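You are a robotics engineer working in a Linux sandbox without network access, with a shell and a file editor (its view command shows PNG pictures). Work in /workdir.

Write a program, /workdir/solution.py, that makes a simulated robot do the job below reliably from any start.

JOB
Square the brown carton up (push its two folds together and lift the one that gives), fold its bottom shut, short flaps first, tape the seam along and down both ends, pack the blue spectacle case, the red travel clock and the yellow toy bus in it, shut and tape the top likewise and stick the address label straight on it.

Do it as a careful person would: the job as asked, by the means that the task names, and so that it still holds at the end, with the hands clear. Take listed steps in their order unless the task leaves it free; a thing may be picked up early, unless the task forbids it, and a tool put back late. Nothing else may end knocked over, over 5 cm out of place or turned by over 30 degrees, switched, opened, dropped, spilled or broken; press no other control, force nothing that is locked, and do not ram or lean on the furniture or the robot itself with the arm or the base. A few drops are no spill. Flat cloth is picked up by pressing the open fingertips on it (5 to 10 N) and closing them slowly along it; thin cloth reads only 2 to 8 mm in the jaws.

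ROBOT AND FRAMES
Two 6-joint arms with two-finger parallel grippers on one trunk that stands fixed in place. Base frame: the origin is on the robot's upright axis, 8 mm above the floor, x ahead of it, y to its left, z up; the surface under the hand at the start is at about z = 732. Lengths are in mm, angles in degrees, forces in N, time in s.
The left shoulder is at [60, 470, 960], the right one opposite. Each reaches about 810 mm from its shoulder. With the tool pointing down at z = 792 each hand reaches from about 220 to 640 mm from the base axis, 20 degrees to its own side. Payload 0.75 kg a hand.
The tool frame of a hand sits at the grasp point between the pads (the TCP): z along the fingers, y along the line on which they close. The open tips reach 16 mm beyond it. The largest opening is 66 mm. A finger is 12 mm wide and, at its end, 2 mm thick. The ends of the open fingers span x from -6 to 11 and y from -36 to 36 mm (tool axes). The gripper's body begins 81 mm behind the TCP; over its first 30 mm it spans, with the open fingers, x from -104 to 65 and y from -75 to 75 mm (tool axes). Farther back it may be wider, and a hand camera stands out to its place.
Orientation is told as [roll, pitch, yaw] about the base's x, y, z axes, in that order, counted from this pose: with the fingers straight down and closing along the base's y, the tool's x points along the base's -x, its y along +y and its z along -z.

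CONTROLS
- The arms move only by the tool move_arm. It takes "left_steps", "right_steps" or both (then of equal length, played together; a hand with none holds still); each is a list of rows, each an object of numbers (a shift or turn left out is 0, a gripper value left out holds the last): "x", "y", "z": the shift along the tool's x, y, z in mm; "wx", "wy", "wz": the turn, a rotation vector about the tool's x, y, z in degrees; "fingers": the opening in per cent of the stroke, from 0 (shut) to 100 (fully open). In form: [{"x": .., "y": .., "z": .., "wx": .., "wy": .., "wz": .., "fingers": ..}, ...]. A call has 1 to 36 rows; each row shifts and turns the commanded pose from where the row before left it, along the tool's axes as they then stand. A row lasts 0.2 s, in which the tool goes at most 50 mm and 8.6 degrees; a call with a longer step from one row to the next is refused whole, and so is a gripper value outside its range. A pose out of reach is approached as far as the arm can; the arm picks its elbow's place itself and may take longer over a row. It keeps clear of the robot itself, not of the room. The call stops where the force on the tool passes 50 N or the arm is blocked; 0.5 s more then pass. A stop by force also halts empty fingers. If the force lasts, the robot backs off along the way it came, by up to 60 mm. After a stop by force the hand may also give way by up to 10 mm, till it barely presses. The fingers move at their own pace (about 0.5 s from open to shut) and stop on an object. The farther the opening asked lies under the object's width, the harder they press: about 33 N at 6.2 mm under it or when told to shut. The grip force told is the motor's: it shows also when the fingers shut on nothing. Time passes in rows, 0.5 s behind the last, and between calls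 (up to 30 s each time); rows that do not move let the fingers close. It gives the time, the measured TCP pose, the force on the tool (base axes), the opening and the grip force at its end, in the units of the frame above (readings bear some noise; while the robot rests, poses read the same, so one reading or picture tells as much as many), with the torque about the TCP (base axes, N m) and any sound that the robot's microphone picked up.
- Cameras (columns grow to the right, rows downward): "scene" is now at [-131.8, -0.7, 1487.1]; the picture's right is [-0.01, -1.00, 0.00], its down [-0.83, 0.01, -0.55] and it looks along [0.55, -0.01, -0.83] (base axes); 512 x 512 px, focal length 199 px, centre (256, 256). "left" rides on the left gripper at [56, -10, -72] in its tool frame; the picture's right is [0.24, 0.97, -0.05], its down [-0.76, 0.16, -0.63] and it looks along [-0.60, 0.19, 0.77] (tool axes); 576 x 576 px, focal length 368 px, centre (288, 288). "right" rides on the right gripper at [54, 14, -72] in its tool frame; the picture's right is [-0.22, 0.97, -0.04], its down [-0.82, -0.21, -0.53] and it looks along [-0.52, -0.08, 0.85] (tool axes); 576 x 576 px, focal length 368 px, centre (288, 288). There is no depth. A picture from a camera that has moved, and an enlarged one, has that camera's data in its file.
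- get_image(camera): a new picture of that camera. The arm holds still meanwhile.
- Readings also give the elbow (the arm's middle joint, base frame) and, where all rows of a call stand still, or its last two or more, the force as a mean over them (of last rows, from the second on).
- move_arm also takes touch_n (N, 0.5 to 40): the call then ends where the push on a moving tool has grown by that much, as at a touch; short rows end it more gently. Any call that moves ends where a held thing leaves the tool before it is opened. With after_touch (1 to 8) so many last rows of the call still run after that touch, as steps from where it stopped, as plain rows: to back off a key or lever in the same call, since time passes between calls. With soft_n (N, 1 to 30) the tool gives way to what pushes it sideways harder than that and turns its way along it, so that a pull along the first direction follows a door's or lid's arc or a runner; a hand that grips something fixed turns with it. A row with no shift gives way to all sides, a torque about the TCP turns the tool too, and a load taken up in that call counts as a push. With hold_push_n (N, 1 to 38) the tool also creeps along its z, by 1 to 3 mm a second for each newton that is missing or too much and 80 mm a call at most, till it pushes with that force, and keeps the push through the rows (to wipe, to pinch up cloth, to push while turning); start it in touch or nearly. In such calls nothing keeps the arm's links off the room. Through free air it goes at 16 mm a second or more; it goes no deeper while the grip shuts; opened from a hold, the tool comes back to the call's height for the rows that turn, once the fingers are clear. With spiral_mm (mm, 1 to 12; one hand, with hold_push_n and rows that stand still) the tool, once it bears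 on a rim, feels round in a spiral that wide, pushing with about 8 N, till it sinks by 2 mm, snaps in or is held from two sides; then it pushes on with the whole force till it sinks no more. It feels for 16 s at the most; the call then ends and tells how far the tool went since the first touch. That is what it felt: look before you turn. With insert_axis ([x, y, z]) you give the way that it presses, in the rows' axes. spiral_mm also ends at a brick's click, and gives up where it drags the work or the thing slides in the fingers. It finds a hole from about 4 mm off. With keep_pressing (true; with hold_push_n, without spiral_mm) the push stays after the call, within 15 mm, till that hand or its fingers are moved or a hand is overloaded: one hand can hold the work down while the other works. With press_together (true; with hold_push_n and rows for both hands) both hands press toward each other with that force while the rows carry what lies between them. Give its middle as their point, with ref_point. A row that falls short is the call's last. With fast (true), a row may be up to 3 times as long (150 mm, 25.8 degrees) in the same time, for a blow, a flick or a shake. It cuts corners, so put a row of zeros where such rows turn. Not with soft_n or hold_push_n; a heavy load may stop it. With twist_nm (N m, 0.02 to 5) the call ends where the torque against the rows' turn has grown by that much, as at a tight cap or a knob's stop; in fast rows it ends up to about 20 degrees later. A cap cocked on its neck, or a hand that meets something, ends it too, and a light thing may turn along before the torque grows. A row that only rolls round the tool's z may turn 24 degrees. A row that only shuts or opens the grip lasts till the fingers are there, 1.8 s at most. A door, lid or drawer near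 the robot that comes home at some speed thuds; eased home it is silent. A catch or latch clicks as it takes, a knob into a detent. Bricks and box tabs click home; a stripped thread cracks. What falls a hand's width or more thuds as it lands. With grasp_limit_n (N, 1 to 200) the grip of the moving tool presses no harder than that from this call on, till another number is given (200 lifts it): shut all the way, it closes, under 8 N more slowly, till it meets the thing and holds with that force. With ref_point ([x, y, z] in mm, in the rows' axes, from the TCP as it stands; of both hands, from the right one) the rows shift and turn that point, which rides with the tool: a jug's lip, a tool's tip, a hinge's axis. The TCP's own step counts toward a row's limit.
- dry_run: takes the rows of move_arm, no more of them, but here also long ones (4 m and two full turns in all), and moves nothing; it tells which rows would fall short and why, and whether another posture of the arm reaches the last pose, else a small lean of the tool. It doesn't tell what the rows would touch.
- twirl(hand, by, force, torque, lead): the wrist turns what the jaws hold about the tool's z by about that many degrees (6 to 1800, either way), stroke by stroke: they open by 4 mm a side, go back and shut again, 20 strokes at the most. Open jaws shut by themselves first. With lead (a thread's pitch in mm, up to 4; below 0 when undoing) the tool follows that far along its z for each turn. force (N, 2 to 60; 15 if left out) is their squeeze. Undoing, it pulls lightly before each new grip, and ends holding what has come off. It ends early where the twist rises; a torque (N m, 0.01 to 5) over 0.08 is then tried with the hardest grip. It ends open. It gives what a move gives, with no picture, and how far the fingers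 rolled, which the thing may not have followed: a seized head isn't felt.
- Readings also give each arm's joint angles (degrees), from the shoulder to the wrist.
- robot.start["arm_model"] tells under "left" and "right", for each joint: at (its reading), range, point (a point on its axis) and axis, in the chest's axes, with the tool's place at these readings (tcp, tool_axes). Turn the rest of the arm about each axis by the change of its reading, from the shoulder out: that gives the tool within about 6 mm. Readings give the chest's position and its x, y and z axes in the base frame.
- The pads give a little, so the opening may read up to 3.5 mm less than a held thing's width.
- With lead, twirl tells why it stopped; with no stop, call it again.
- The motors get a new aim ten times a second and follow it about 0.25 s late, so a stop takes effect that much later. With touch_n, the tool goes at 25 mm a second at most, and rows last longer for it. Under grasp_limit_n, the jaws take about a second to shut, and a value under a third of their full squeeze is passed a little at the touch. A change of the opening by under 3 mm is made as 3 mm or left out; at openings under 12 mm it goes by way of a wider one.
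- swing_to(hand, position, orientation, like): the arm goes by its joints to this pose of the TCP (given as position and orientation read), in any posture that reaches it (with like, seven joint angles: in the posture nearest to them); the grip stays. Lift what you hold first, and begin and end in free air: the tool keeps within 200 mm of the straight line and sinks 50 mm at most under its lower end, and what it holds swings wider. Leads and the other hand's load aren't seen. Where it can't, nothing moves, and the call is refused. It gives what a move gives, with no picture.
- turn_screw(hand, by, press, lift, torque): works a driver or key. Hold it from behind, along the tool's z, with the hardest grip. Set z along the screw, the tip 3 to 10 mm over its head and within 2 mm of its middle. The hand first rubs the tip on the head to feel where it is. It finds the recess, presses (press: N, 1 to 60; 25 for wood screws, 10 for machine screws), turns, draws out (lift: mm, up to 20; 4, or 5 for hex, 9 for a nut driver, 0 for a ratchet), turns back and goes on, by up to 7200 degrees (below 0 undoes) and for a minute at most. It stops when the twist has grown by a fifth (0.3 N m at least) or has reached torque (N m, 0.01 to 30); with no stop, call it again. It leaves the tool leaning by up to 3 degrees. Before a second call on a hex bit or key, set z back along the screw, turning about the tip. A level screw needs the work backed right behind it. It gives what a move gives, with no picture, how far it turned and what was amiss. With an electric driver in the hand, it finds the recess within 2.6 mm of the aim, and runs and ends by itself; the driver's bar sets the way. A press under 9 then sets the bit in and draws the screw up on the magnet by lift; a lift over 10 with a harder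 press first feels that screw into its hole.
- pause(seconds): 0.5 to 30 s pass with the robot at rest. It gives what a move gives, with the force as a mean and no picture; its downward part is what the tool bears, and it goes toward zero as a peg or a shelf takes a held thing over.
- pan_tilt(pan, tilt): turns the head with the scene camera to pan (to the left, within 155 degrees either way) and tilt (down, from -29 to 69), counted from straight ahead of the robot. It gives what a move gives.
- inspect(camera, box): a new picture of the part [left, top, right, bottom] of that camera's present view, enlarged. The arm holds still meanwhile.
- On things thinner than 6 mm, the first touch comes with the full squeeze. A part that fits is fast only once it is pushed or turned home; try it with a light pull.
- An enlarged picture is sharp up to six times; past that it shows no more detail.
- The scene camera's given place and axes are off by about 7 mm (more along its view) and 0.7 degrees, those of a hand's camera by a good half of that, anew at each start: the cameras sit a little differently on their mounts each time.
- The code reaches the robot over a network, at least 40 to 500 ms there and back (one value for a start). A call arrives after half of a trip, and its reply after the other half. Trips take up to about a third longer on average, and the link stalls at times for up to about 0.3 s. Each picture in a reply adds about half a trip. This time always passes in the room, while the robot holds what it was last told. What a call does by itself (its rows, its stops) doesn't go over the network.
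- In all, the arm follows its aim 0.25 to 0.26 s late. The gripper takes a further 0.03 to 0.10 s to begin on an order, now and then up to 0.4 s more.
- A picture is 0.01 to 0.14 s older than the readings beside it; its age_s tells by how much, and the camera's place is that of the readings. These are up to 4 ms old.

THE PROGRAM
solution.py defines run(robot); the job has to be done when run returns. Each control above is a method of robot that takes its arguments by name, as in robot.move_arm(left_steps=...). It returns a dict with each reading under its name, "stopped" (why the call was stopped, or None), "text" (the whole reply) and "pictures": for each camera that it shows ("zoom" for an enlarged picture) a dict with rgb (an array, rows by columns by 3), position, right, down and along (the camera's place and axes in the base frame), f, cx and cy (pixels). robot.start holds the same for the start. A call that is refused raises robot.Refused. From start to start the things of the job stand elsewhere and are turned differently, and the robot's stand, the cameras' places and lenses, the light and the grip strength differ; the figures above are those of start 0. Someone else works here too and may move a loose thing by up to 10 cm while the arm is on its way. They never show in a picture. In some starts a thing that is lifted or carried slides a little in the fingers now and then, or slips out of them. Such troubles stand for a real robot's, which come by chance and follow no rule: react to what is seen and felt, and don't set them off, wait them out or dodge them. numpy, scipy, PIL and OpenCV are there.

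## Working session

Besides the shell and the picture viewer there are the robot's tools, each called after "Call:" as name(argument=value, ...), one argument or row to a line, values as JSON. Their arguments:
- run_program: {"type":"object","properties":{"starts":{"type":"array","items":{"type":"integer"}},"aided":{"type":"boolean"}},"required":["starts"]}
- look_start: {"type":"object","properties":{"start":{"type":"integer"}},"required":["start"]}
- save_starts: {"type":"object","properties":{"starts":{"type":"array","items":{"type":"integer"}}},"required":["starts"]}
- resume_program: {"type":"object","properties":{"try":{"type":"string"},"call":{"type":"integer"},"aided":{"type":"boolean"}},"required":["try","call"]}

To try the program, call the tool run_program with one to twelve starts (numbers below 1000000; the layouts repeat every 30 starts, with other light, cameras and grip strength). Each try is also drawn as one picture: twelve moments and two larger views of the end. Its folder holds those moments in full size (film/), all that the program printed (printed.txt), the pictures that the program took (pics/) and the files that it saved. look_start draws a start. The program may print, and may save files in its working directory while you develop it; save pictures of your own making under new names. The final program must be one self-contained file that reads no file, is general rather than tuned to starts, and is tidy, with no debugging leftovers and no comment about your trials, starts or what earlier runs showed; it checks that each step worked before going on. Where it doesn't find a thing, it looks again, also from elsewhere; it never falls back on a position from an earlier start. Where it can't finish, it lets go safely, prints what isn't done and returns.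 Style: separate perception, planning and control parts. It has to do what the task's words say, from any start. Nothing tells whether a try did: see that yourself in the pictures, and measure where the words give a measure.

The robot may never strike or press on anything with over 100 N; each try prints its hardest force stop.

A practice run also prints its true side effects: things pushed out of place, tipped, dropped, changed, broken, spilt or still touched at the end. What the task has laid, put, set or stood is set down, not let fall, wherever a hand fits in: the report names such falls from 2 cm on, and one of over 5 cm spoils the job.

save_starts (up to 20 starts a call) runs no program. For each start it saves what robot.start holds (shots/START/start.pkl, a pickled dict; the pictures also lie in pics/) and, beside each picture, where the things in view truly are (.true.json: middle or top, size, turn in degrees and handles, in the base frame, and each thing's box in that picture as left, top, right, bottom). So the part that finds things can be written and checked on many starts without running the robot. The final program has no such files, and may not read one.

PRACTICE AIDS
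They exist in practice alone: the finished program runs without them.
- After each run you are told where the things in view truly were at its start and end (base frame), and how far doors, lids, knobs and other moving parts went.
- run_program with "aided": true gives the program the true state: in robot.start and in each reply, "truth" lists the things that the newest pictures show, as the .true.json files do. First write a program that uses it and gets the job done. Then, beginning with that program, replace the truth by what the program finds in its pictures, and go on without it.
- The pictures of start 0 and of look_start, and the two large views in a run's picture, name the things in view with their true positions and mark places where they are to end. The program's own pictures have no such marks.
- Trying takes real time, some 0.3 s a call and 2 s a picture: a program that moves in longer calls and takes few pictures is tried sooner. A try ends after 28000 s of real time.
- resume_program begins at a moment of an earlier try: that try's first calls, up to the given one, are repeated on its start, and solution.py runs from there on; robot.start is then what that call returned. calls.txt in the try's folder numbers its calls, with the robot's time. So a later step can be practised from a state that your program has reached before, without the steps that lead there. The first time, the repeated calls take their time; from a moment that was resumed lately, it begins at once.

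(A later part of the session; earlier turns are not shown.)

```bash
cd /workdir; cat dev/e14.py; echo -----; cat dev/e16.py; echo -----; cat dev/e17.py; echo ----; cat dev/e22.py; echo; cat dev/ident2.py
```

```text
def run(robot):
    b=Bot(robot); z0=731
    b.snap('scene','s0'); b.snap('left','l0'); b.snap('right','r0')
    def state(tag,z=True):
        b.snap('left',tag+'l'); b.snap('right',tag+'r')
        if z: b.zoom([400,-160,z0+170],200,tag)
        print(tag,[b.T.get(f'brown carton {n} bottom flap',{}).get('now') for n in ('left','right','back','front')],b.T['brown carton back wall']['now'],np.round((b.T['brown carton']['centre']-C)@E+[0,72,50]),*[b.T['brown carton'][k] for k in ('yaw','tilt')],*[np.round(b.force(h)@E) for h in SIDE])
    C0=np.array([394,-182,z0+171.]); C=np.array([375,-100,z0+171.]); E=Rz(-50); ex,ey=E[:,:2].T
    b.move(**{h:(b.cmd[h][0]+up*15,) for h in SIDE})
    b.move(**{h:(C+Rz(13)@(b.cmd[h][0]-C0),Rz(13)@b.cmd[h][1]) for h in SIDE},step=12)
    b.move(**{h:(b.cmd[h][0]-up*13,) for h in SIDE},step=5); state('m0',0)
    b.move(**{h:[(b.cmd[h][0]+SIDE[h]*15*ex,None,50),(None,),(b.cmd[h][0]+SIDE[h]*15*ex+70*up,)] for h in SIDE},step=10); state('m1',0)
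    C[:2]=((np.array(b.T['brown carton']['centre'])+b.T['brown carton back wall']['centre'])/2)[:2] if b.r['clock'] else C[:2]; E=Rz(b.T['brown carton']['yaw'] if b.r['clock'] else -50); ex,ey=E[:,:2].T; print(C,ex)
    RR={'left':frame(-up+0.9*ex-0.3*ey,x=-up),'right':frame(-up-0.5*ex+0.15*ey,x=-up)}
    RR={h:frame(R[:,2],y=ey*np.sign(R[:,1]@ey)) for h,R in RR.items()}
    def at(h,th,r=48,off=0,dz=0):
        R=RR[h]; s=SIDE[h]
        return (tcp(C-s*8*ex+s*ey*(70-r*sn(th)+(8+off)*cs(th))+up*(dz+r*cs(th)+(7+off)*sn(th)),R),R,0)
    b.move(**{h:(b.cmd[h][0]+up*50-SIDE[h]*ex*60,) for h in SIDE})
    for h in SIDE: b.swing(h,*at(h,0,48,25,60)[:2])
    b.move(**{h:at(h,0,48,25) for h in SIDE})
    o={h:(b.cmd[h][0]-b.meas(h)[0],b.cmd[h][1]@b.meas(h)[1].T) for h in SIDE}
    def path(L,**k):
        b.move(**{h:[(at(h,*a)[0]+o[h][0],o[h][1]@at(h,*a)[1],0) for a in L] for h in SIDE},step=8,turn=5,hold=2,**k)
    path([(0,),(15,),(30,),(45,)]); state('a0',0)
    path([(60,),(75,),(90,),(100,)]); state('a1')
    path([(70,),(50,),(30,48,10),(20,48,10,40)]); state('a2')
    g=b.T['red tape gun'] if 'red tape gun' in b.T else None
    print(g)
    b.swing('right',[400,-520,1000],frame(-up,x=[-1,0,0])); b.snap('right','g0'); b.snap('scene','s1')
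    print(b.T.get('red tape gun'))
    RL=frame(-up+0.8*ex,x=-up); L=C-45*ex
    b.go('left',tcp(L+75*up,RL),RL,66); b.go('left',tcp(L+60*up,RL),RL,66); b.settle('left',tcp(L+60*up,RL),RL)
    b.by('left',-58*up,step=8,hold=2); state('b0')
-----
def run(robot):
    b=Bot(robot); z0=731
    C=np.array([304,-108,z0+171.]); E=Rz(-38); ex,ey=E[:,:2].T
    def state(tag,z=True):
        b.snap('left',tag+'l')
        if z: b.zoom([340,-130,z0+170],220,tag)
        print(tag,[b.T.get(f'brown carton {n} bottom flap',{}).get('now') for n in ('back','front')],np.round((b.T['brown carton']['centre']-C)@E+[0,72,50]),b.T['brown carton']['yaw'],*[np.round(b.force(h)@E) for h in SIDE],[(n,t.get('centre'),t.get('size')) for n,t in b.T.items() if 'tape' in n and 'gun' not in n])
    b.snap('scene','s0')
    for k in range(2):
        b.by('left',-25*up-6*ex,step=8,hold=3); state(f'b{k}',0); b.st('left')
    G=Rz(-40); gx,gy=G[:,0],G[:,1]
    H=np.array([554,-499,760])+45*gx
    R=frame(-up,x=-gx)
    b.go('right',H+100*up,R,48); b.go('right',H+60*up,R,48); b.settle('right',H+60*up,R)
    b.by('right',-68*up,step=15); b.grip('right',0); b.st('right','grip')
    b.by('right',330*up-80*gx,step=25); b.st('right','lift'); b.snap('right','r2'); b.snap('scene','s2')
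    g=b.T.get('red tape gun'); print(g); mp,mR=b.meas('right')
    if g: print((g['centre']-mp)@mR,(g['handles'][0]-mp)@mR)
    M=Ry(-46)@G.T@R; roller=np.array([188,-31,2.])
    def pose(P,pitch):
        Gn=E@Ry(-pitch)@np.column_stack([[0,0,-1],[1,0,0],[0,-1,0]])
        return (C+E@np.array(P,float)-Gn@roller,Gn@M)
    b.swing('right',*pose([180,0,0],0)); b.move(right=pose([160,0,-45],0)); b.settle('right',*pose([160,0,-45],0)); state('c0'); b.snap('right','r3')
    g=b.T.get('red tape gun'); print(g); mp,mR=b.meas('right')
    if g: print((g['centre']-mp)@mR,(g['handles'][0]-mp)@mR,(g['centre']-C)@E,(g['handles'][0]-C)@E)
    b.st('right')
-----
def run(robot):
    b=Bot(robot); z0=731
    C=np.array([301,-111,z0+171.]); E=Rz(-37); ex,ey=E[:,:2].T
    def gun():
        b.snap('right','rr'); g=b.T.get('red tape gun'); mp,mR=b.meas('right')
        if not g or not b.r['clock']: return mp+[0,0,-190],mR@(Ry(-40)@DOWN).T
        a=np.array(g['centre'])-g['handles'][0]
        G=Rot.align_vectors([unit(a),mR[:,1]],[unit([93.5,19.5,0]),[0,1,0]],weights=[100,1])[0].as_matrix()
        return np.array(g['centre'])+G@[139.5,-50.5,2],G
    def state(tag,z=True):
        b.snap('left',tag+'l'); P,G=gun()
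        if z: b.zoom([370,-160,z0+170],140,tag)
        print(tag,[b.T.get(f'brown carton {n} bottom flap',{}).get('now') for n in ('back','front')],np.round((b.T['brown carton']['centre']-C)@E+[0,72,50]),'roller',np.round((P-C)@E),np.round(G[:,0]@E,2),*[np.round(b.force(h)@E) for h in SIDE],[(n,t.get('centre'),t.get('size')) for n,t in b.T.items() if 'tape' in n and 'gun' not in n])
    def to(P,pitch=0,fresh=True):
        nonlocal ref
        if fresh:
            Q,G=gun(); p,R=b.cmd['right']; ref=(G.T@(p-Q),G.T@R)
        Gn=E@Ry(-pitch)@np.column_stack([[0,0,-1],[1,0,0],[0,-1,0]])
        b.move(right=(C+E@np.array(P,float)+Gn@ref[0],Gn@ref[1]),step=6,hold=2)
    ref=None
    b.snap('scene','s0')
    to([150,0,-50]); to([140,0,-50]); state('a0',0)
    to([120,0,-50]); state('a1',0)
    to([100,0,-50],0,False); state('a2')
    to([100,0,-25],0,False); state('a3',0)
    to([100,0,0],0,False); state('a4')
    to([100,0,12],0,False);to([85,0,12],0,False); state('a5',0)
    to([70,0,0],0,False); state('a6',0)
    to([40,0,0],0,False); state('a7')
----
def run(robot):
    b=Bot(robot); b.snap('scene','s0')
    L=b.T['address label']; c=np.array(L['centre']); d=Rz(L['yaw'])[:,1]; z0=b.T['label feeder']['foot_top_z'][0]
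    def state(tag,z=True):
        b.snap('left',tag+'l'); b.snap('right',tag+'r'); mp,mR=b.meas('left'); t=b.T['address label']
        if z: b.zoom(mp+40*mR[:,2],110,tag)
        print(tag,t['centre'],t['size'],t['yaw'],t['tilt'],t['foot_top_z'],np.round((t['centre']-mp)@mR),np.round(b.force('left')),b.r['left_gripper_width'],b.r['left_gripper_force'])
    R=frame(d*cs(25)-up*sn(25),y=up)
    if R[1,0]>0: R=R@Rz(180)
    tip=c-d*(57-17)
    RR=frame(c+[0,0,30]-np.array([430,-200,930]),x=-up); b.swing('right',[450,-60,900],RR)
    P=tcp(tip-45*d,R)
    b.swing('left',P+60*up,R); b.go('left',P,R,30); b.settle('left',P,R); state('a0',0)
    b.by('left',45*d,step=10); b.settle('left',tcp(tip,R),R,1); state('a1')
    b.grip('left',0); state('a2')
    b.by('left',-25*d+10*up,step=5); state('a3',0)
    b.by('left',-40*d+20*up,step=8); state('a4')
    b.by('left',-50*d+60*up,step=10); state('a5')
    K=b.T['brown carton']; E=Rz(K['yaw']); ex=E[:,0]; Q=np.array(K['centre'])-40*ex; Q[2]=z0+12
    R2=Rz(K['yaw']-L['yaw']-90)@R
    b.swing('right',[430,-330,860],frame([0,1,-0.3],x=-up))
    b.swing('left',tcp(Q+90*up,R2),R2); b.settle('left',tcp(Q+90*up,R2),R2); state('b0')
    b.by('left',-55*up,step=8); state('b1')
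    b.by('left',-45*up,step=8); state('b2')
    b.grip('left',12); state('b3',0)
    b.by('left',-40*ex+5*up,step=5); state('b4')
    b.by('left',-40*ex+60*up,step=10); state('b5')

import sys; sys.path.insert(0,'/workdir/dev')
from ident import *
from scipy.optimize import least_squares
np.set_printoptions(precision=1,suppress=True,linewidth=200)
rec=json.load(open('runs/030_start15/rec.json'))
for h in SIDE:
    D=[r for r in rec if r['h']==h]; print(h,len(D))
    P=np.array([r['position'] for r in D]); R=np.array([R_from_rpy(r['orientation']) for r in D]); T=np.array([r['t']['centre'] for r in D]); Q=[six(r['joint angles']) for r in D]
    J=np.array([jac(h,q) for q in Q])[:,:3]*1000*np.pi/180
    y=(T-P).ravel()
    for name,A in (('tool',R),('tool+base',np.concatenate([R,np.tile(np.eye(3),(len(D),1,1))],2)),('tool+joints',np.concatenate([R,J[:,:,:5]],2))):
        A=A.reshape(len(y),-1); x=np.linalg.lstsq(A,y,rcond=None)[0]; e=(y-A@x).reshape(-1,3); print(name,np.round(x,2).tolist(),'rms',e.std(0),'max',np.abs(e).max())
    def res(x):
        o=[]
        for r,Rr in zip(D,R):
            M=Rr@from_rotvec(x[:3])@R0; o.append(np.degrees(np.arccos(M[2,2]))-r['t']['tilt']); o.append((np.degrees(np.arctan2(M[1,0],M[0,0]))-r['t']['yaw']+90)%180-90)
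        return np.array(o)
    for R0 in (DOWN,):
        s=least_squares(res,[0,24 if h=='left' else 0,0],loss='soft_l1'); print('ori',s.x,s.fun[::2],s.fun[1::2])
L=[json.loads(l) for l in open('runs/030_start15/log.jsonl')]
for h,Qp in (('right',[470,-200,0]),('left',[330,60,0])):
    rad=unit((Qp-shoulder(h))*[1,1,0]); E=np.column_stack([rad,np.cross(up,rad),up]); last=None
    for r in L:
        if r['h']==h and r['position'][2]<800 and r['gripper_width']<3 and h=='right':
            q=six(r['joint angles']); qc=ik(h,np.array(r['cp']),np.array(r['cR']),q); qm=ik(h,np.array(r['position']),R_from_rpy(r['orientation']),q)
            print(r['t'],(np.array(r['cp'])-r['position'])@E,r['force']@E,np.round(qc-qm,2).tolist(),(jac(h,q).T@np.r_[r['force'],r['torque']]))
```

View /workdir/start0/pics/000_scene.png

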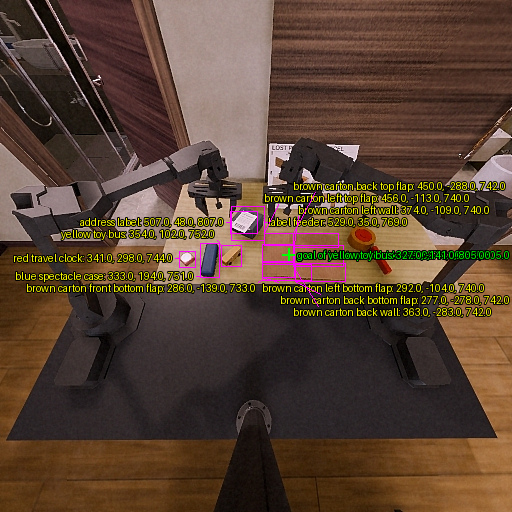

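```bash
cd /workdir; cat dev/maps.py; cat dev/ident.py; cat dev/fake.py; ls shots/2 shots/2/*; python3 -c "
import json
t=json.load(open('shots/2/pics/000_scene.true.json'))
print(type(t))
for x in (t['things'] if isinstance(t,dict) else t): print(json.dumps(x))
if isinstance(t,dict): print({k:v for k,v in t.items() if k!='things'})
"
```

```text
import sys; sys.path.insert(0,'/workdir/dev')
from base import *
import cv2
def tr(st):
    T={}
    for c in ['scene','left','right']:
        for t in json.load(open(f'/workdir/shots/{st}/pics/000_{c}.true.json'))['things']: T[t['name']]=t
    if 'brown carton' not in T:
        i=T['brown carton inside']; z=i['top'][2]-73
        T['brown carton']={'centre':list(np.array([*i['top'][:2],z+2])+45*Rz(i['yaw'])[:,1]),'yaw':i['yaw'],'foot_top_z':[z,z+3],'size':[210,101,4]}
    return T
if __name__=='__main__':
  ims=[]
  for st in range(30):
    s=pickle.load(open(f'/workdir/shots/{st}/start.pkl','rb')); p=s['pictures']['scene']; T=tr(st); z0=T['brown carton']['foot_top_z'][0]
    k=4.0; W,H=350,200
    u,v=np.meshgrid(np.arange(W),np.arange(H)); P=np.stack([850-v*k,520-u*k,np.full(u.shape,z0)],-1)
    m=project(p,P).astype(np.float32); im=cv2.remap(p['rgb'],m[...,0],m[...,1],cv2.INTER_LINEAR).copy()
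    px=lambda P:(int((520-P[1])/k),int((850-P[0])/k))
    for h in SIDE: cv2.circle(im,px(shoulder(h)),int(600/k),(0,255,0),1); cv2.circle(im,px(shoulder(h)),int(720/k),(0,120,0),1)
    def rect(c,sz,yaw,col):
        R=Rz(yaw)[:2,:2]; pts=[px(np.array(c[:2])+R@[a*sz[0]/2,b*sz[1]/2]) for a,b in((1,1),(1,-1),(-1,-1),(-1,1))]; cv2.polylines(im,[np.array(pts)],True,col,1)
    for n,t in T.items():
        if 'size' in t and 'centre' in t and n!='brown carton': rect(t['centre'],t['size'],t['yaw'],(255,0,255))
    c=T['brown carton']; rect(np.array(c['centre'])+70*Rz(c['yaw'])[:,0],(350,241),c['yaw'],(0,255,255))
    cv2.putText(im,str(st),(2,14),0,0.5,(255,255,0),1); ims.append(im)
  Image.fromarray(np.vstack([np.hstack(ims[i*5:i*5+5]) for i in range(6)])).save('/workdir/tmp/maps.png')
import sys; sys.path.insert(0,'/workdir/dev')
from base import *
import glob
def jac(h,q):
    p,R=fk(h,q); J=np.zeros((6,6))
    for i in range(6):
        d=q.copy(); d[i]+=0.01; p2,R2=fk(h,d); J[:3,i]=(p2-p)/1000/np.radians(0.01); J[3:,i]=rotvec(R2@R.T)/0.01
    return J
if __name__=='__main__':
  D=[]
  for f in sys.argv[1:]:
    for l in open(f):
        r=json.loads(l); h=r['h']; q=six(r['joint angles']); qc=ik(h,np.array(r['cp']),np.array(r['cR']),q)
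        qm=ik(h,np.array(r['position']),R_from_rpy(r['orientation']),q)
        if qc is None or qm is None: continue
        tau=jac(h,q).T@np.r_[r['force'],r['torque']]
        D.append((h,r['t'],qm,qc-qm,tau))
  np.set_printoptions(precision=2,suppress=True,linewidth=200)
  for d in D[::3]: print(d[0][0],d[1],np.round(d[2]),d[3],d[4])
"""Offline reach check of solution.py: python3 dev/fake.py '<python expr of truth overrides>' start"""
import sys, runpy, os, copy
sys.path.insert(0,'/workdir/dev')
from base import *
class Fake:
    class Refused(Exception): pass
    def __init__(s,st,over):
        s.start=pickle.load(open(f'/workdir/shots/{st}/start.pkl','rb')); T={}
        for c in ['scene','left','right']:
            for t in json.load(open(f'/workdir/shots/{st}/pics/000_{c}.true.json'))['things']: T[t['name']]=t
        for k,v in over.items(): T.setdefault(k,{'name':k}).update(v)
        s.start['truth']=list(T.values()); s.n=0
        s.qq={h:six(s.start[h+'_joint angles']) for h in SIDE}; s.p={h:fk(h,s.qq[h]) for h in SIDE}
    def rep(s,cam=None):
        s.n+=1; r=dict(s.start); r['pictures']={cam:s.start['pictures'][cam]} if cam else {}
        for h in SIDE:
            r[h+'_position']=list(s.p[h][0]); r[h+'_orientation']=list(rpy_from_R(s.p[h][1])); r[h+'_joint angles']=seven(s.qq[h])
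        return r
    def put(s,h,p,R,near,jump):
        q=ik(h,p,R,near); s.p[h]=(np.array(p),R)
        import traceback
        ln=[f.lineno for f in traceback.extract_stack() if f.name=='run'][-1]
        if q is None: print('!! unreachable',s.n,'line',ln,h,f1(p),[np.round(x).tolist() for x in ik_all(h,p,R)],file=sys.stderr)
        else:
            if jump and np.abs(q-s.qq[h]).max()>35: print('!! jump',s.n,'line',ln,h,np.round(s.qq[h]),np.round(q),file=sys.stderr)
            s.qq[h]=q
    def swing_to(s,hand,position,orientation,like=None):
        s.put(hand,position,R_from_rpy(orientation),six(like) if like else s.qq[hand],False); return s.rep()
    def move_arm(s,**k):
        for h in SIDE:
            for r in k.get(h+'_steps',[]):
                p,R=s.p[h]; s.put(h,p+R@[r.get(a,0) for a in 'xyz'],R@from_rotvec([r.get('w'+a,0) for a in 'xyz']),s.qq[h],True)
        return s.rep()
    def get_image(s,camera): return s.rep(camera)
    def inspect(s,camera,box): return s.rep(camera)
    def pause(s,seconds): return s.rep()
os.makedirs('/workdir/tmp/fake',exist_ok=True); os.chdir('/workdir/tmp/fake')
sys.stdout=open(os.devnull,'w')
runpy.run_path('/workdir/solution.py')['run'](Fake(int(sys.argv[1]),eval(sys.argv[2]) if len(sys.argv)>2 else {}))
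shots/2/start.pkl

shots/2:
pics
start.pkl

shots/2/pics:
000_left.json
000_left.png
000_left.true.json
000_right.json
000_right.png
000_right.true.json
000_scene.json
000_scene.png
000_scene.true.json
<class 'dict'>
{"name": "brown carton", "centre": [417.0, -183.0, 732.0], "size": [210.0, 101.0, 4.0], "yaw": -78.0, "tilt": 0, "foot_top_z": [731.0, 734.0]}
{"name": "blue spectacle case", "centre": [318.0, 267.0, 749.0], "size": [146.0, 53.0, 38.0], "yaw": 62.0, "tilt": 0, "foot_top_z": [731.0, 768.0], "box": [185, 273, 219, 299]}
{"name": "brown carton inside", "top": [374.0, -192.0, 804.0], "size": [198.0, 128.0], "yaw": -78.0}
{"name": "red travel clock", "centre": [546.0, 268.0, 744.0], "size": [57.0, 57.0, 27.0], "yaw": 137.0, "tilt": 0, "foot_top_z": [731.0, 757.0], "box": [205, 240, 221, 253]}
{"name": "yellow toy bus", "centre": [423.0, 77.0, 749.0], "size": [93.0, 39.0, 37.0], "yaw": -21.0, "tilt": 0, "foot_top_z": [731.0, 768.0], "box": [242, 257, 257, 278]}
{"name": "address label", "centre": [584.0, 51.0, 806.0], "size": [76.0, 114.0, 0.0], "yaw": -57.0, "tilt": 0, "foot_top_z": [805.0, 806.0], "box": [246, 224, 271, 244]}
{"name": "brown carton left bottom flap", "centre": [329.0, -166.0, 739.0], "handles": [[307.0, -193.0, 739.0]], "moves": "turns", "axis": [0.21, -0.98, 0.03], "pivot": [364.0, -158.0, 739.0], "now": 0.0, "shut_open": [90.0, 0.0], "box": [288, 281, 325, 301]}
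{"name": "brown carton left wall", "centre": [410.0, -149.0, 739.0], "moves": "turns", "axis": [-0.98, -0.21, 0.0], "pivot": [425.0, -217.0, 739.0], "now": 2.0, "shut_open": [90.0, 0.0], "box": [283, 264, 320, 286]}
{"name": "brown carton front bottom flap", "centre": [333.0, -201.0, 732.0], "handles": [[299.0, -173.0, 732.0]], "moves": "turns", "axis": [-0.21, 0.98, 0.0], "pivot": [368.0, -193.0, 732.0], "now": 0.0, "shut_open": [90.0, 0.0], "box": [289, 283, 341, 303]}
{"name": "brown carton left top flap", "centre": [491.0, -131.0, 739.0], "handles": [[517.0, -126.0, 739.0]], "moves": "turns", "axis": [-0.21, 0.98, -0.03], "pivot": [456.0, -139.0, 739.0], "now": 0.0, "shut_open": [90.0, 0.0], "box": [280, 252, 312, 268]}
{"name": "brown carton front top flap", "centre": [502.0, -165.0, 732.0], "handles": [[528.0, -159.0, 732.0]], "moves": "turns", "axis": [0.21, -0.98, 0.0], "pivot": [467.0, -172.0, 732.0], "now": 0.0, "shut_open": [90.0, 0.0]}
{"name": "brown carton back bottom flap", "centre": [362.0, -338.0, 741.0], "handles": [[342.0, -377.0, 741.0]], "moves": "turns", "axis": [0.21, -0.98, 0.0], "pivot": [397.0, -330.0, 741.0], "now": 0.0, "shut_open": [90.0, 0.0], "box": [321, 276, 375, 297]}
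{"name": "brown carton back wall", "centre": [446.0, -320.0, 741.0], "moves": "turns", "axis": [-0.98, -0.21, 0.0], "pivot": [468.0, -422.0, 739.0], "now": 178.0, "shut_open": [90.0, 0.0], "box": [313, 258, 367, 283]}
{"name": "brown carton back top flap", "centre": [531.0, -302.0, 741.0], "handles": [[558.0, -296.0, 741.0]], "moves": "turns", "axis": [-0.21, 0.98, 0.0], "pivot": [496.0, -309.0, 741.0], "now": 0.0, "shut_open": [90.0, 0.0], "box": [309, 247, 356, 263]}
{"name": "label feeder", "centre": [606.0, 65.0, 768.0], "size": [120.0, 118.0, 75.0], "yaw": -57.0, "tilt": 0, "foot_top_z": [731.0, 806.0], "box": [240, 220, 271, 252]}
{'time_s': 0.0}
```

View /workdir/tmp/maps.png

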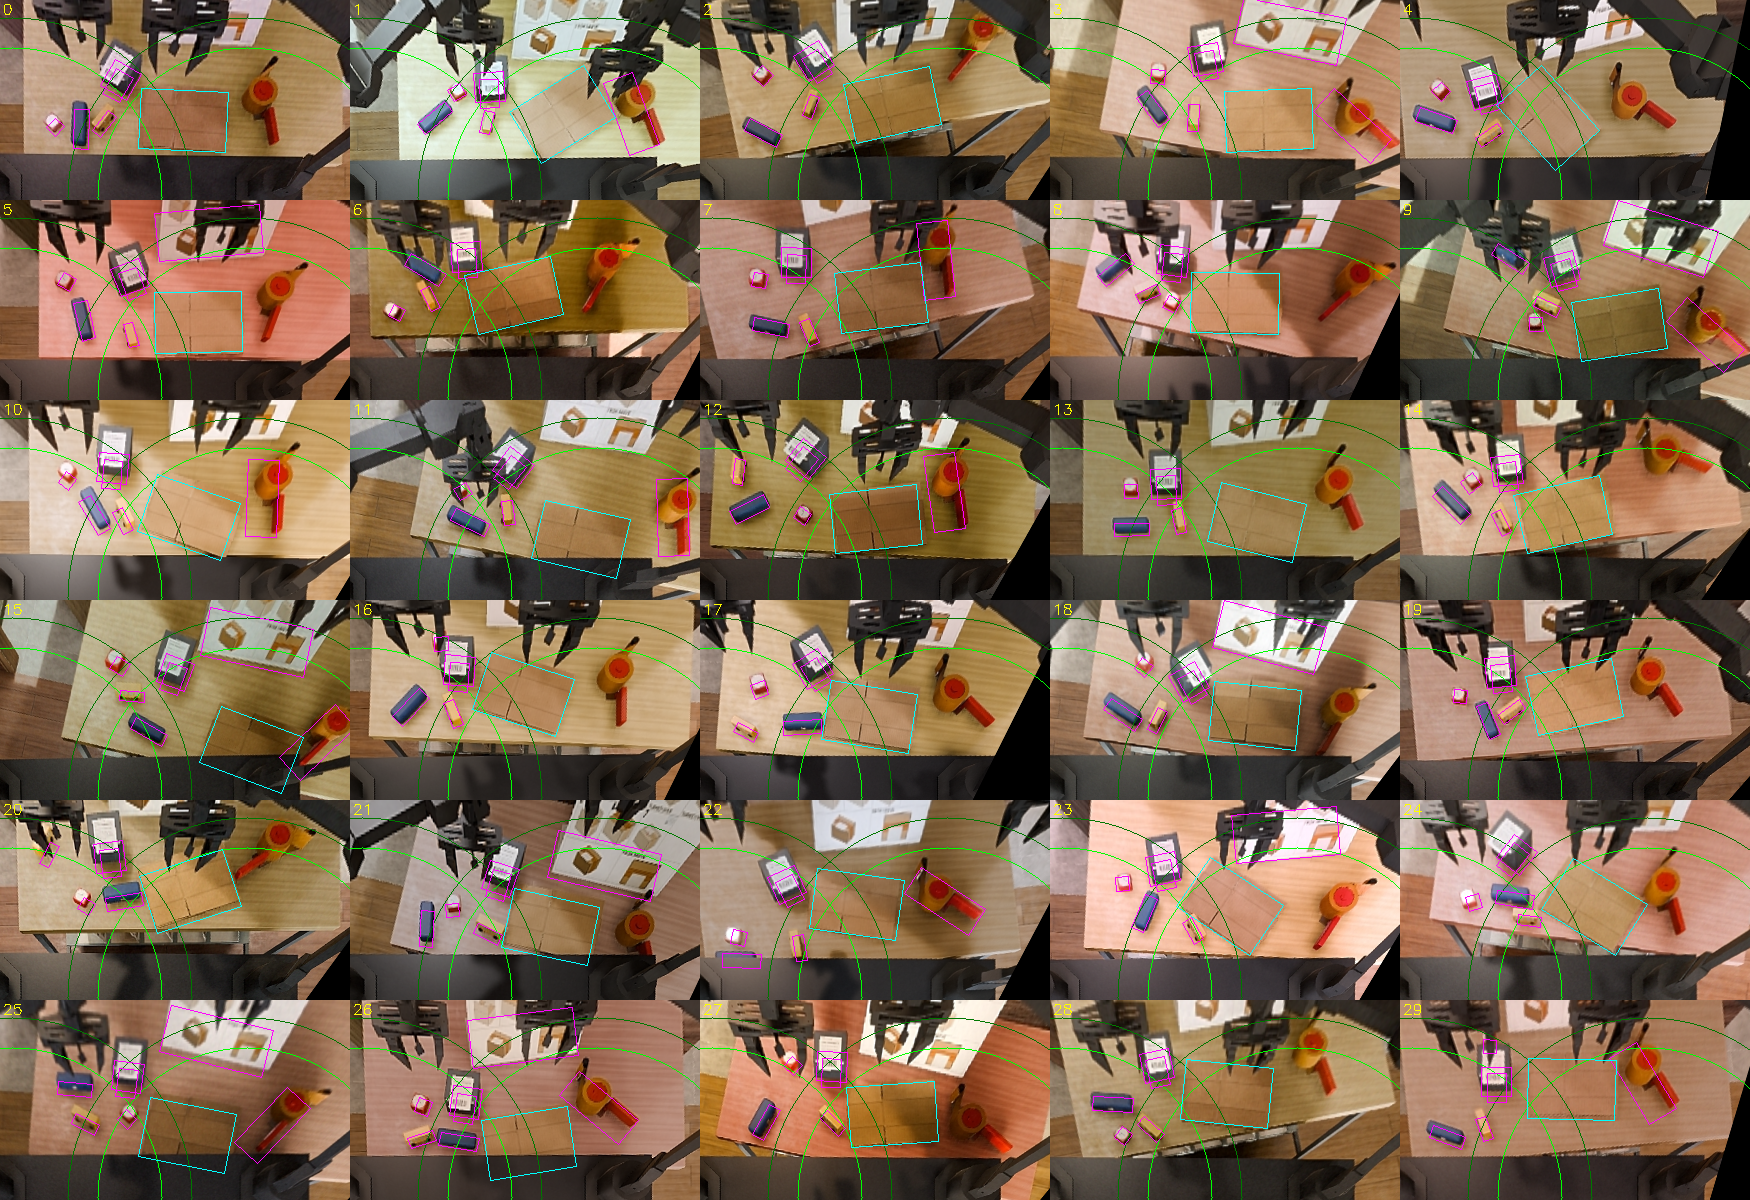

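```bash
cd /workdir; cat > dev/e30.py <<'EOF'
def run(robot):
    import time
    t0=time.time()
    b=Bot(robot); rng=np.random.default_rng(int(robot.start['left_position'][0]*10))
    rec=[]
    def log(tag):
        for h in SIDE: rec.append({'tag':tag,'h':h,'t':b.r['clock'],'cp':b.cmd[h][0].tolist(),'cR':b.cmd[h][1].tolist(),**{k[len(h)+1:]:v for k,v in b.r.items() if k.startswith(h+'_')}})
    for h in SIDE: b.swing(h,[230,SIDE[h]*430,1020],Rz(0)@DOWN)
    log('swing')
    b.snap('scene','s0'); b.zoom([450,-100,740],600,'bg0'); b.zoom([450,120,740],300,'bgL'); b.zoom([430,-230,740],300,'bgC'); b.zoom([480,-580,740],300,'bgR')
    def sample(h):
        while True:
            p=np.array([rng.uniform(260,440),rng.uniform(-90,230) if h=='left' else rng.uniform(-420,-90),rng.uniform(880,980)])
            rad=unit((p-shoulder(h))*[1,1,0]); d=Rz(rng.uniform(-50,50))@rad
            lean=rng.uniform(-10,65); z=d*sn(lean)-up*cs(lean)
            R=frame(z,x=-rad-up)@Rz(rng.uniform(-80,80))
            q=ik(h,p,R); v=unit(p-b.scene['position'])
            if q is None or margin(q)<12 or q[2]<40 or q[4]<20 or abs(q[3])>90 or v@z>cs(32) or v@R[:,0]>0.1: continue
            return p,R
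    for k in range(36):
        while True:
            A,B=sample('left'),sample('right')
            if 230<A[0][1]-B[0][1]<420 and np.linalg.norm(A[0]-120*A[1][:,2]-B[0]+120*B[1][:,2])>300: break
        g=[0,66,40][k%3]
        if k==0 or k%9==8:
            b.swing('left',*A); b.swing('right',*B); log('swing')
            b.move(left=(None,None,g),right=(None,None,g),hold=2); log('hold')
        else:
            b.move(left=(*A,g),right=(*B,g),step=[40,20][k%2],hold=1); log('move')
            if k%5==0: b.take(robot.pause(seconds=2)); log('pause')
        if k%2==0: b.zoom((A[0]+B[0])/2,270,f'c{k:02d}'); log(f'c{k:02d}')
    json.dump(rec,open('rec.json','w'))
    print('real',time.time()-t0,t0%10000,'sim',b.r['clock'])
EOF
cat dev/base.py dev/e30.py > solution.py; for s in 2 15 26; do python3 dev/fake.py $s; done; python3 - <<'EOF'
import sys; sys.path.insert(0,'/workdir/dev')
from maps import *
print({tuple(tr(s)['brown carton']['size']) for s in range(30)}, {tuple(tr(s)['brown carton inside']['size']) for s in range(30)},{tuple(tr(s)['label feeder']['size']) for s in range(30) if 'label feeder' in tr(s)},{tuple(tr(s)['red tape gun']['size']) for s in range(30) if 'red tape gun' in tr(s)},{tuple(tr(s)['address label']['size']) for s in range(30) if 'address label' in tr(s)})
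import cv2; print(cv2.__version__)
EOF
```

```text
{(210.0, 101.0, 4.0)} {(198.0, 128.0)} {(120.0, 118.0, 75.0)} {(307.0, 125.0, 58.0)} {(76.0, 114.0, 0.0)}
4.12.0
```

Call:
run_program(
  starts=[2,15,26],
  aided=true,
)

```text
start 2: the program ran to its end; ended at 153 s after 77 calls; force stops 0; side effects: none; picture: runs/045_start2/film.png
truly, at the start (base frame, mm): brown carton middle [417.0, -183.0, 732.0], turned -78.0 degrees; blue spectacle case middle [318.0, 267.0, 749.0], turned 62.0 degrees; brown carton inside top [374.0, -192.0, 804.0], turned -78.0 degrees; red travel clock middle [546.0, 268.0, 744.0], turned 137.0 degrees; yellow toy bus middle [423.0, 77.0, 749.0], turned -21.0 degrees; address label middle [584.0, 51.0, 806.0], turned -57.0 degrees; brown carton left bottom flap middle [329.0, -166.0, 739.0], turned to 0.0 degrees (shut 90.0, open 0.0); brown carton left wall middle [410.0, -149.0, 739.0], turned to 2.0 degrees (shut 90.0, open 0.0); brown carton front bottom flap middle [333.0, -201.0, 732.0], turned to 0.0 degrees (shut 90.0, open 0.0); brown carton left top flap middle [491.0, -131.0, 739.0], turned to 0.0 degrees (shut 90.0, open 0.0); brown carton front top flap middle [502.0, -165.0, 732.0], turned to 0.0 degrees (shut 90.0, open 0.0); brown carton back bottom flap middle [362.0, -338.0, 741.0], turned to 0.0 degrees (shut 90.0, open 0.0); brown carton back wall middle [446.0, -320.0, 741.0], turned to 178.0 degrees (shut 90.0, open 0.0); brown carton back top flap middle [531.0, -302.0, 741.0], turned to 0.0 degrees (shut 90.0, open 0.0); label feeder middle [606.0, 65.0, 768.0], turned -57.0 degrees
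truly, at the end (base frame, mm): brown carton middle [417.0, -183.0, 732.0], turned -78.0 degrees; blue spectacle case middle [318.0, 267.0, 749.0], turned 62.0 degrees; brown carton inside top [374.0, -192.0, 804.0], turned -78.0 degrees; red travel clock middle [546.0, 268.0, 744.0], turned 137.0 degrees; yellow toy bus middle [423.0, 77.0, 749.0], turned -21.0 degrees; address label middle [584.0, 51.0, 806.0], turned -57.0 degrees; brown carton front bottom flap middle [333.0, -201.0, 732.0], turned to 0.0 degrees (shut 90.0, open 0.0); brown carton back bottom flap middle [362.0, -338.0, 741.0], turned to 0.0 degrees (shut 90.0, open 0.0); brown carton left bottom flap middle [329.0, -166.0, 739.0], turned to 0.0 degrees (shut 90.0, open 0.0); brown carton back wall middle [446.0, -320.0, 741.0], turned to 178.0 degrees (shut 90.0, open 0.0); brown carton left wall middle [410.0, -149.0, 739.0], turned to 2.0 degrees (shut 90.0, open 0.0); brown carton front top flap middle [502.0, -165.0, 732.0], turned to 0.0 degrees (shut 90.0, open 0.0); brown carton back top flap middle [531.0, -302.0, 741.0], turned to 0.0 degrees (shut 90.0, open 0.0); brown carton left top flap middle [491.0, -131.0, 739.0], turned to 0.0 degrees (shut 90.0, open 0.0); label feeder middle [606.0, 65.0, 768.0], turned -57.0 degrees; parcel leaflet middle [765.0, -232.0, 863.0], turned -83.0 degrees
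truly, parts that move: brown carton left bottom flap turns from 90 (shut) to 0 (open) degrees: 0 at the start, 0 to 0 on the way, 0 at the end; brown carton left wall turns from 90 (shut) to 0 (open) degrees: 2 at the start, 2 to 2 on the way, 2 at the end; brown carton front bottom flap turns from 90 (shut) to 0 (open) degrees: 0 at the start, 0 to 0 on the way, 0 at the end; brown carton left top flap turns from 90 (shut) to 0 (open) degrees: 0 at the start, 0 to 0 on the way, 0 at the end; brown carton front top flap turns from 90 (shut) to 0 (open) degrees: 0 at the start, 0 to 0 on the way, 0 at the end; brown carton back bottom flap turns from 90 (shut) to 0 (open) degrees: 0 at the start, 0 to 0 on the way, 0 at the end; brown carton back wall turns from 90 (shut) to 0 (open) degrees: 178 at the start, 178 to 178 on the way, 178 at the end; brown carton back top flap turns from 90 (shut) to 0 (open) degrees: 0 at the start, 0 to 0 on the way, 0 at the end
real 103.71299362182617 122.68356275558472 sim 152.4

start 15: the program ran to its end; ended at 159 s after 77 calls; force stops 0; side effects: none; picture: runs/045_start15/film.png
truly, at the start (base frame, mm): blue spectacle case middle [322.0, -76.0, 764.0], turned -120.0 degrees; brown carton inside top [233.0, -404.0, 820.0], turned -111.0 degrees; red travel clock middle [584.0, 41.0, 761.0], turned -32.0 degrees; yellow toy bus middle [463.0, -9.0, 766.0], turned 85.0 degrees; address label middle [534.0, -173.0, 822.0], turned -110.0 degrees; brown carton left top flap middle [364.0, -416.0, 755.0], turned to 0.0 degrees (shut 90.0, open 0.0); brown carton front top flap middle [356.0, -451.0, 748.0], turned to 0.0 degrees (shut 90.0, open 0.0); brown carton left wall middle [287.0, -387.0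, 755.0], turned to 2.0 degrees (shut 90.0, open 0.0); brown carton left bottom flap middle [210.0, -358.0, 755.0], turned to 0.0 degrees (shut 90.0, open 0.0); brown carton back top flap middle [306.0, -581.0, 757.0], turned to 0.0 degrees (shut 90.0, open 0.0); brown carton back wall middle [225.0, -551.0, 757.0], turned to 178.0 degrees (shut 90.0, open 0.0); parcel leaflet middle [680.0, -509.0, 879.0], turned -102.0 degrees; label feeder middle [559.0, -182.0, 784.0], turned -110.0 degrees; red tape gun middle [280.0, -753.0, 776.0], turned -47.0 degrees
truly, at the end (base frame, mm): blue spectacle case middle [322.0, -76.0, 764.0], turned -120.0 degrees; brown carton inside top [233.0, -404.0, 820.0], turned -111.0 degrees; red travel clock middle [584.0, 41.0, 761.0], turned -32.0 degrees; yellow toy bus middle [463.0, -9.0, 766.0], turned 85.0 degrees; address label middle [534.0, -173.0, 822.0], turned -110.0 degrees; label feeder middle [559.0, -182.0, 784.0], turned -110.0 degrees; brown carton left wall middle [287.0, -387.0, 755.0], turned to 2.0 degrees (shut 90.0, open 0.0); brown carton left bottom flap middle [210.0, -358.0, 755.0], turned to 0.0 degrees (shut 90.0, open 0.0); brown carton left top flap middle [364.0, -416.0, 755.0], turned to 0.0 degrees (shut 90.0, open 0.0)
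truly, parts that move: brown carton left top flap turns from 90 (shut) to 0 (open) degrees: 0 at the start, 0 to 0 on the way, 0 at the end; brown carton front top flap turns from 90 (shut) to 0 (open) degrees: 0 at the start, 0 to 0 on the way, 0 at the end; brown carton left wall turns from 90 (shut) to 0 (open) degrees: 2 at the start, 2 to 2 on the way, 2 at the end; brown carton left bottom flap turns from 90 (shut) to 0 (open) degrees: 0 at the start, 0 to 0 on the way, 0 at the end; brown carton back top flap turns from 90 (shut) to 0 (open) degrees: 0 at the start, 0 to 0 on the way, 0 at the end; brown carton back wall turns from 90 (shut) to 0 (open) degrees: 178 at the start, 178 to 178 on the way, 178 at the end
real 106.79976105690002 124.27722811698914 sim 158.9

start 26: the program crashed; ended at 138 s after 75 calls; force stops 0; side effects: none; picture: runs/045_start26/film.png
truly, at the start (base frame, mm): brown carton middle [265.0, -127.0, 733.0], turned -81.0 degrees; blue spectacle case middle [282.0, 84.0, 749.0], turned -99.0 degrees; brown carton inside top [221.0, -133.0, 804.0], turned -81.0 degrees; red travel clock middle [422.0, 226.0, 744.0], turned -112.0 degrees; yellow toy bus middle [293.0, 232.0, 752.0], turned -72.0 degrees; address label middle [414.0, 60.0, 806.0], turned -98.0 degrees; label feeder middle [440.0, 56.0, 768.0], turned -98.0 degrees; brown carton front top flap middle [350.0, -114.0, 733.0], turned to 0.0 degrees (shut 90.0, open 0.0); brown carton left top flap middle [341.0, -80.0, 739.0], turned to 0.0 degrees (shut 90.0, open 0.0); brown carton left wall middle [260.0, -92.0, 739.0], turned to 2.0 degrees (shut 90.0, open 0.0); brown carton back top flap middle [372.0, -252.0, 741.0], turned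 to 0.0 degrees (shut 90.0, open 0.0); brown carton back wall middle [286.0, -265.0, 741.0], turned to 178.0 degrees (shut 90.0, open 0.0); brown carton back bottom flap middle [201.0, -278.0, 741.0], turned to 0.0 degrees (shut 90.0, open 0.0); red tape gun middle [417.0, -477.0, 760.0], turned 50.0 degrees; parcel leaflet middle [699.0, -172.0, 863.0], turned -83.0 degrees
truly, at the end (base frame, mm): brown carton middle [265.0, -127.0, 733.0], turned -81.0 degrees; blue spectacle case middle [282.0, 84.0, 749.0], turned -99.0 degrees; brown carton inside top [221.0, -133.0, 804.0], turned -81.0 degrees; red travel clock middle [422.0, 226.0, 744.0], turned -112.0 degrees; yellow toy bus middle [293.0, 232.0, 752.0], turned -72.0 degrees; address label middle [414.0, 60.0, 806.0], turned -98.0 degrees; label feeder middle [440.0, 56.0, 768.0], turned -98.0 degrees; brown carton front top flap middle [350.0, -114.0, 733.0], turned to 0.0 degrees (shut 90.0, open 0.0); brown carton back top flap middle [372.0, -252.0, 741.0], turned to 0.0 degrees (shut 90.0, open 0.0); brown carton left top flap middle [341.0, -80.0, 739.0], turned to 0.0 degrees (shut 90.0, open 0.0); brown carton back wall middle [286.0, -265.0, 741.0], turned to 178.0 degrees (shut 90.0, open 0.0); brown carton left wall middle [260.0, -92.0, 739.0], turned to 2.0 degrees (shut 90.0, open 0.0); brown carton back bottom flap middle [201.0, -278.0, 741.0], turned to 0.0 degrees (shut 90.0, open 0.0); parcel leaflet middle [699.0, -172.0, 863.0], turned -83.0 degrees; red tape gun middle [417.0, -477.0, 760.0], turned 50.0 degrees
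truly, parts that move: brown carton front top flap turns from 90 (shut) to 0 (open) degrees: 0 at the start, 0 to 0 on the way, 0 at the end; brown carton left top flap turns from 90 (shut) to 0 (open) degrees: 0 at the start, 0 to 0 on the way, 0 at the end; brown carton left wall turns from 90 (shut) to 0 (open) degrees: 2 at the start, 2 to 2 on the way, 2 at the end; brown carton back top flap turns from 90 (shut) to 0 (open) degrees: 0 at the start, 0 to 0 on the way, 0 at the end; brown carton back wall turns from 90 (shut) to 0 (open) degrees: 178 at the start, 178 to 178 on the way, 178 at the end; brown carton back bottom flap turns from 90 (shut) to 0 (open) degrees: 0 at the start, 0 to 0 on the way, 0 at the end
Traceback (most recent call last):
  File "solution.py", line 207, in run
    b.swing('left',*A); b.swing('right',*B); log('swing')
    ~~~~~~~^^^^^^^^^^^
  File "solution.py", line 100, in swing
    r = s.take(s.robot.swing_to(hand=h, position=[float(v) for v in p], orientation=[float(v) for v in rpy_from_R(R)], **kw))
               ~~~~~~~~~~~~~~~~^^^^^^^^^^^^^^^^^^^^^^^^^^^^^^^^^^^^^^^^^^^^^^^^^^^^^^^^^^^^^^^^^^^^^^^^^^^^^^^^^^^^^^^^^^^^^
Refused: it found no way there; nothing moved
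```

```bash
cd /workdir; ls runs/045_start2 | head -30 | tr '\n' ' '; python3 - <<'EOF'
import sys; sys.path.insert(0,'/workdir/dev')
from maps import *
for s in range(30):
    T=tr(s)
    if 'parcel leaflet' in T: t=T['parcel leaflet']; print(s,t['centre'],t['size'],t['yaw'],t['tilt'],t['foot_top_z'])
EOF
python3 dev/mont.py 4 480 runs/045_start2/{bg0,bgL,bgC,bgR,c00,c02,c04,c06}.png runs/045_start15/{bg0,c00,c02,c04}.png
```

```text
bg0.pkl bg0.png bgC.pkl bgC.png bgL.pkl bgL.png bgR.pkl bgR.png c00.pkl c00.png c02.pkl c02.png c04.pkl c04.png c06.pkl c06.png c08.pkl c08.png c10.pkl c10.png c12.pkl c12.png c14.pkl c14.png c16.pkl c16.png c18.pkl c18.png c20.pkl c20.png 3 [726.0, -440.0, 870.0] [420.0, 193.0, 265.0] -102.0 0 [737.0, 1003.0]
5 [719.0, -317.0, 878.0] [420.0, 193.0, 265.0] -85.0 0 [746.0, 1011.0]
9 [696.0, -523.0, 880.0] [420.0, 193.0, 265.0] -108.0 0 [748.0, 1013.0]
15 [680.0, -509.0, 879.0] [420.0, 193.0, 265.0] -102.0 0 [747.0, 1012.0]
18 [700.0, -357.0, 876.0] [420.0, 193.0, 265.0] -105.0 0 [744.0, 1009.0]
21 [585.0, -498.0, 881.0] [420.0, 193.0, 265.0] -103.0 0 [748.0, 1013.0]
23 [709.0, -425.0, 877.0] [420.0, 193.0, 265.0] -85.0 0 [744.0, 1010.0]
25 [685.0, -345.0, 869.0] [420.0, 193.0, 265.0] -104.0 0 [736.0, 1002.0]
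26 [699.0, -172.0, 863.0] [420.0, 193.0, 265.0] -83.0 0 [731.0, 996.0]
```

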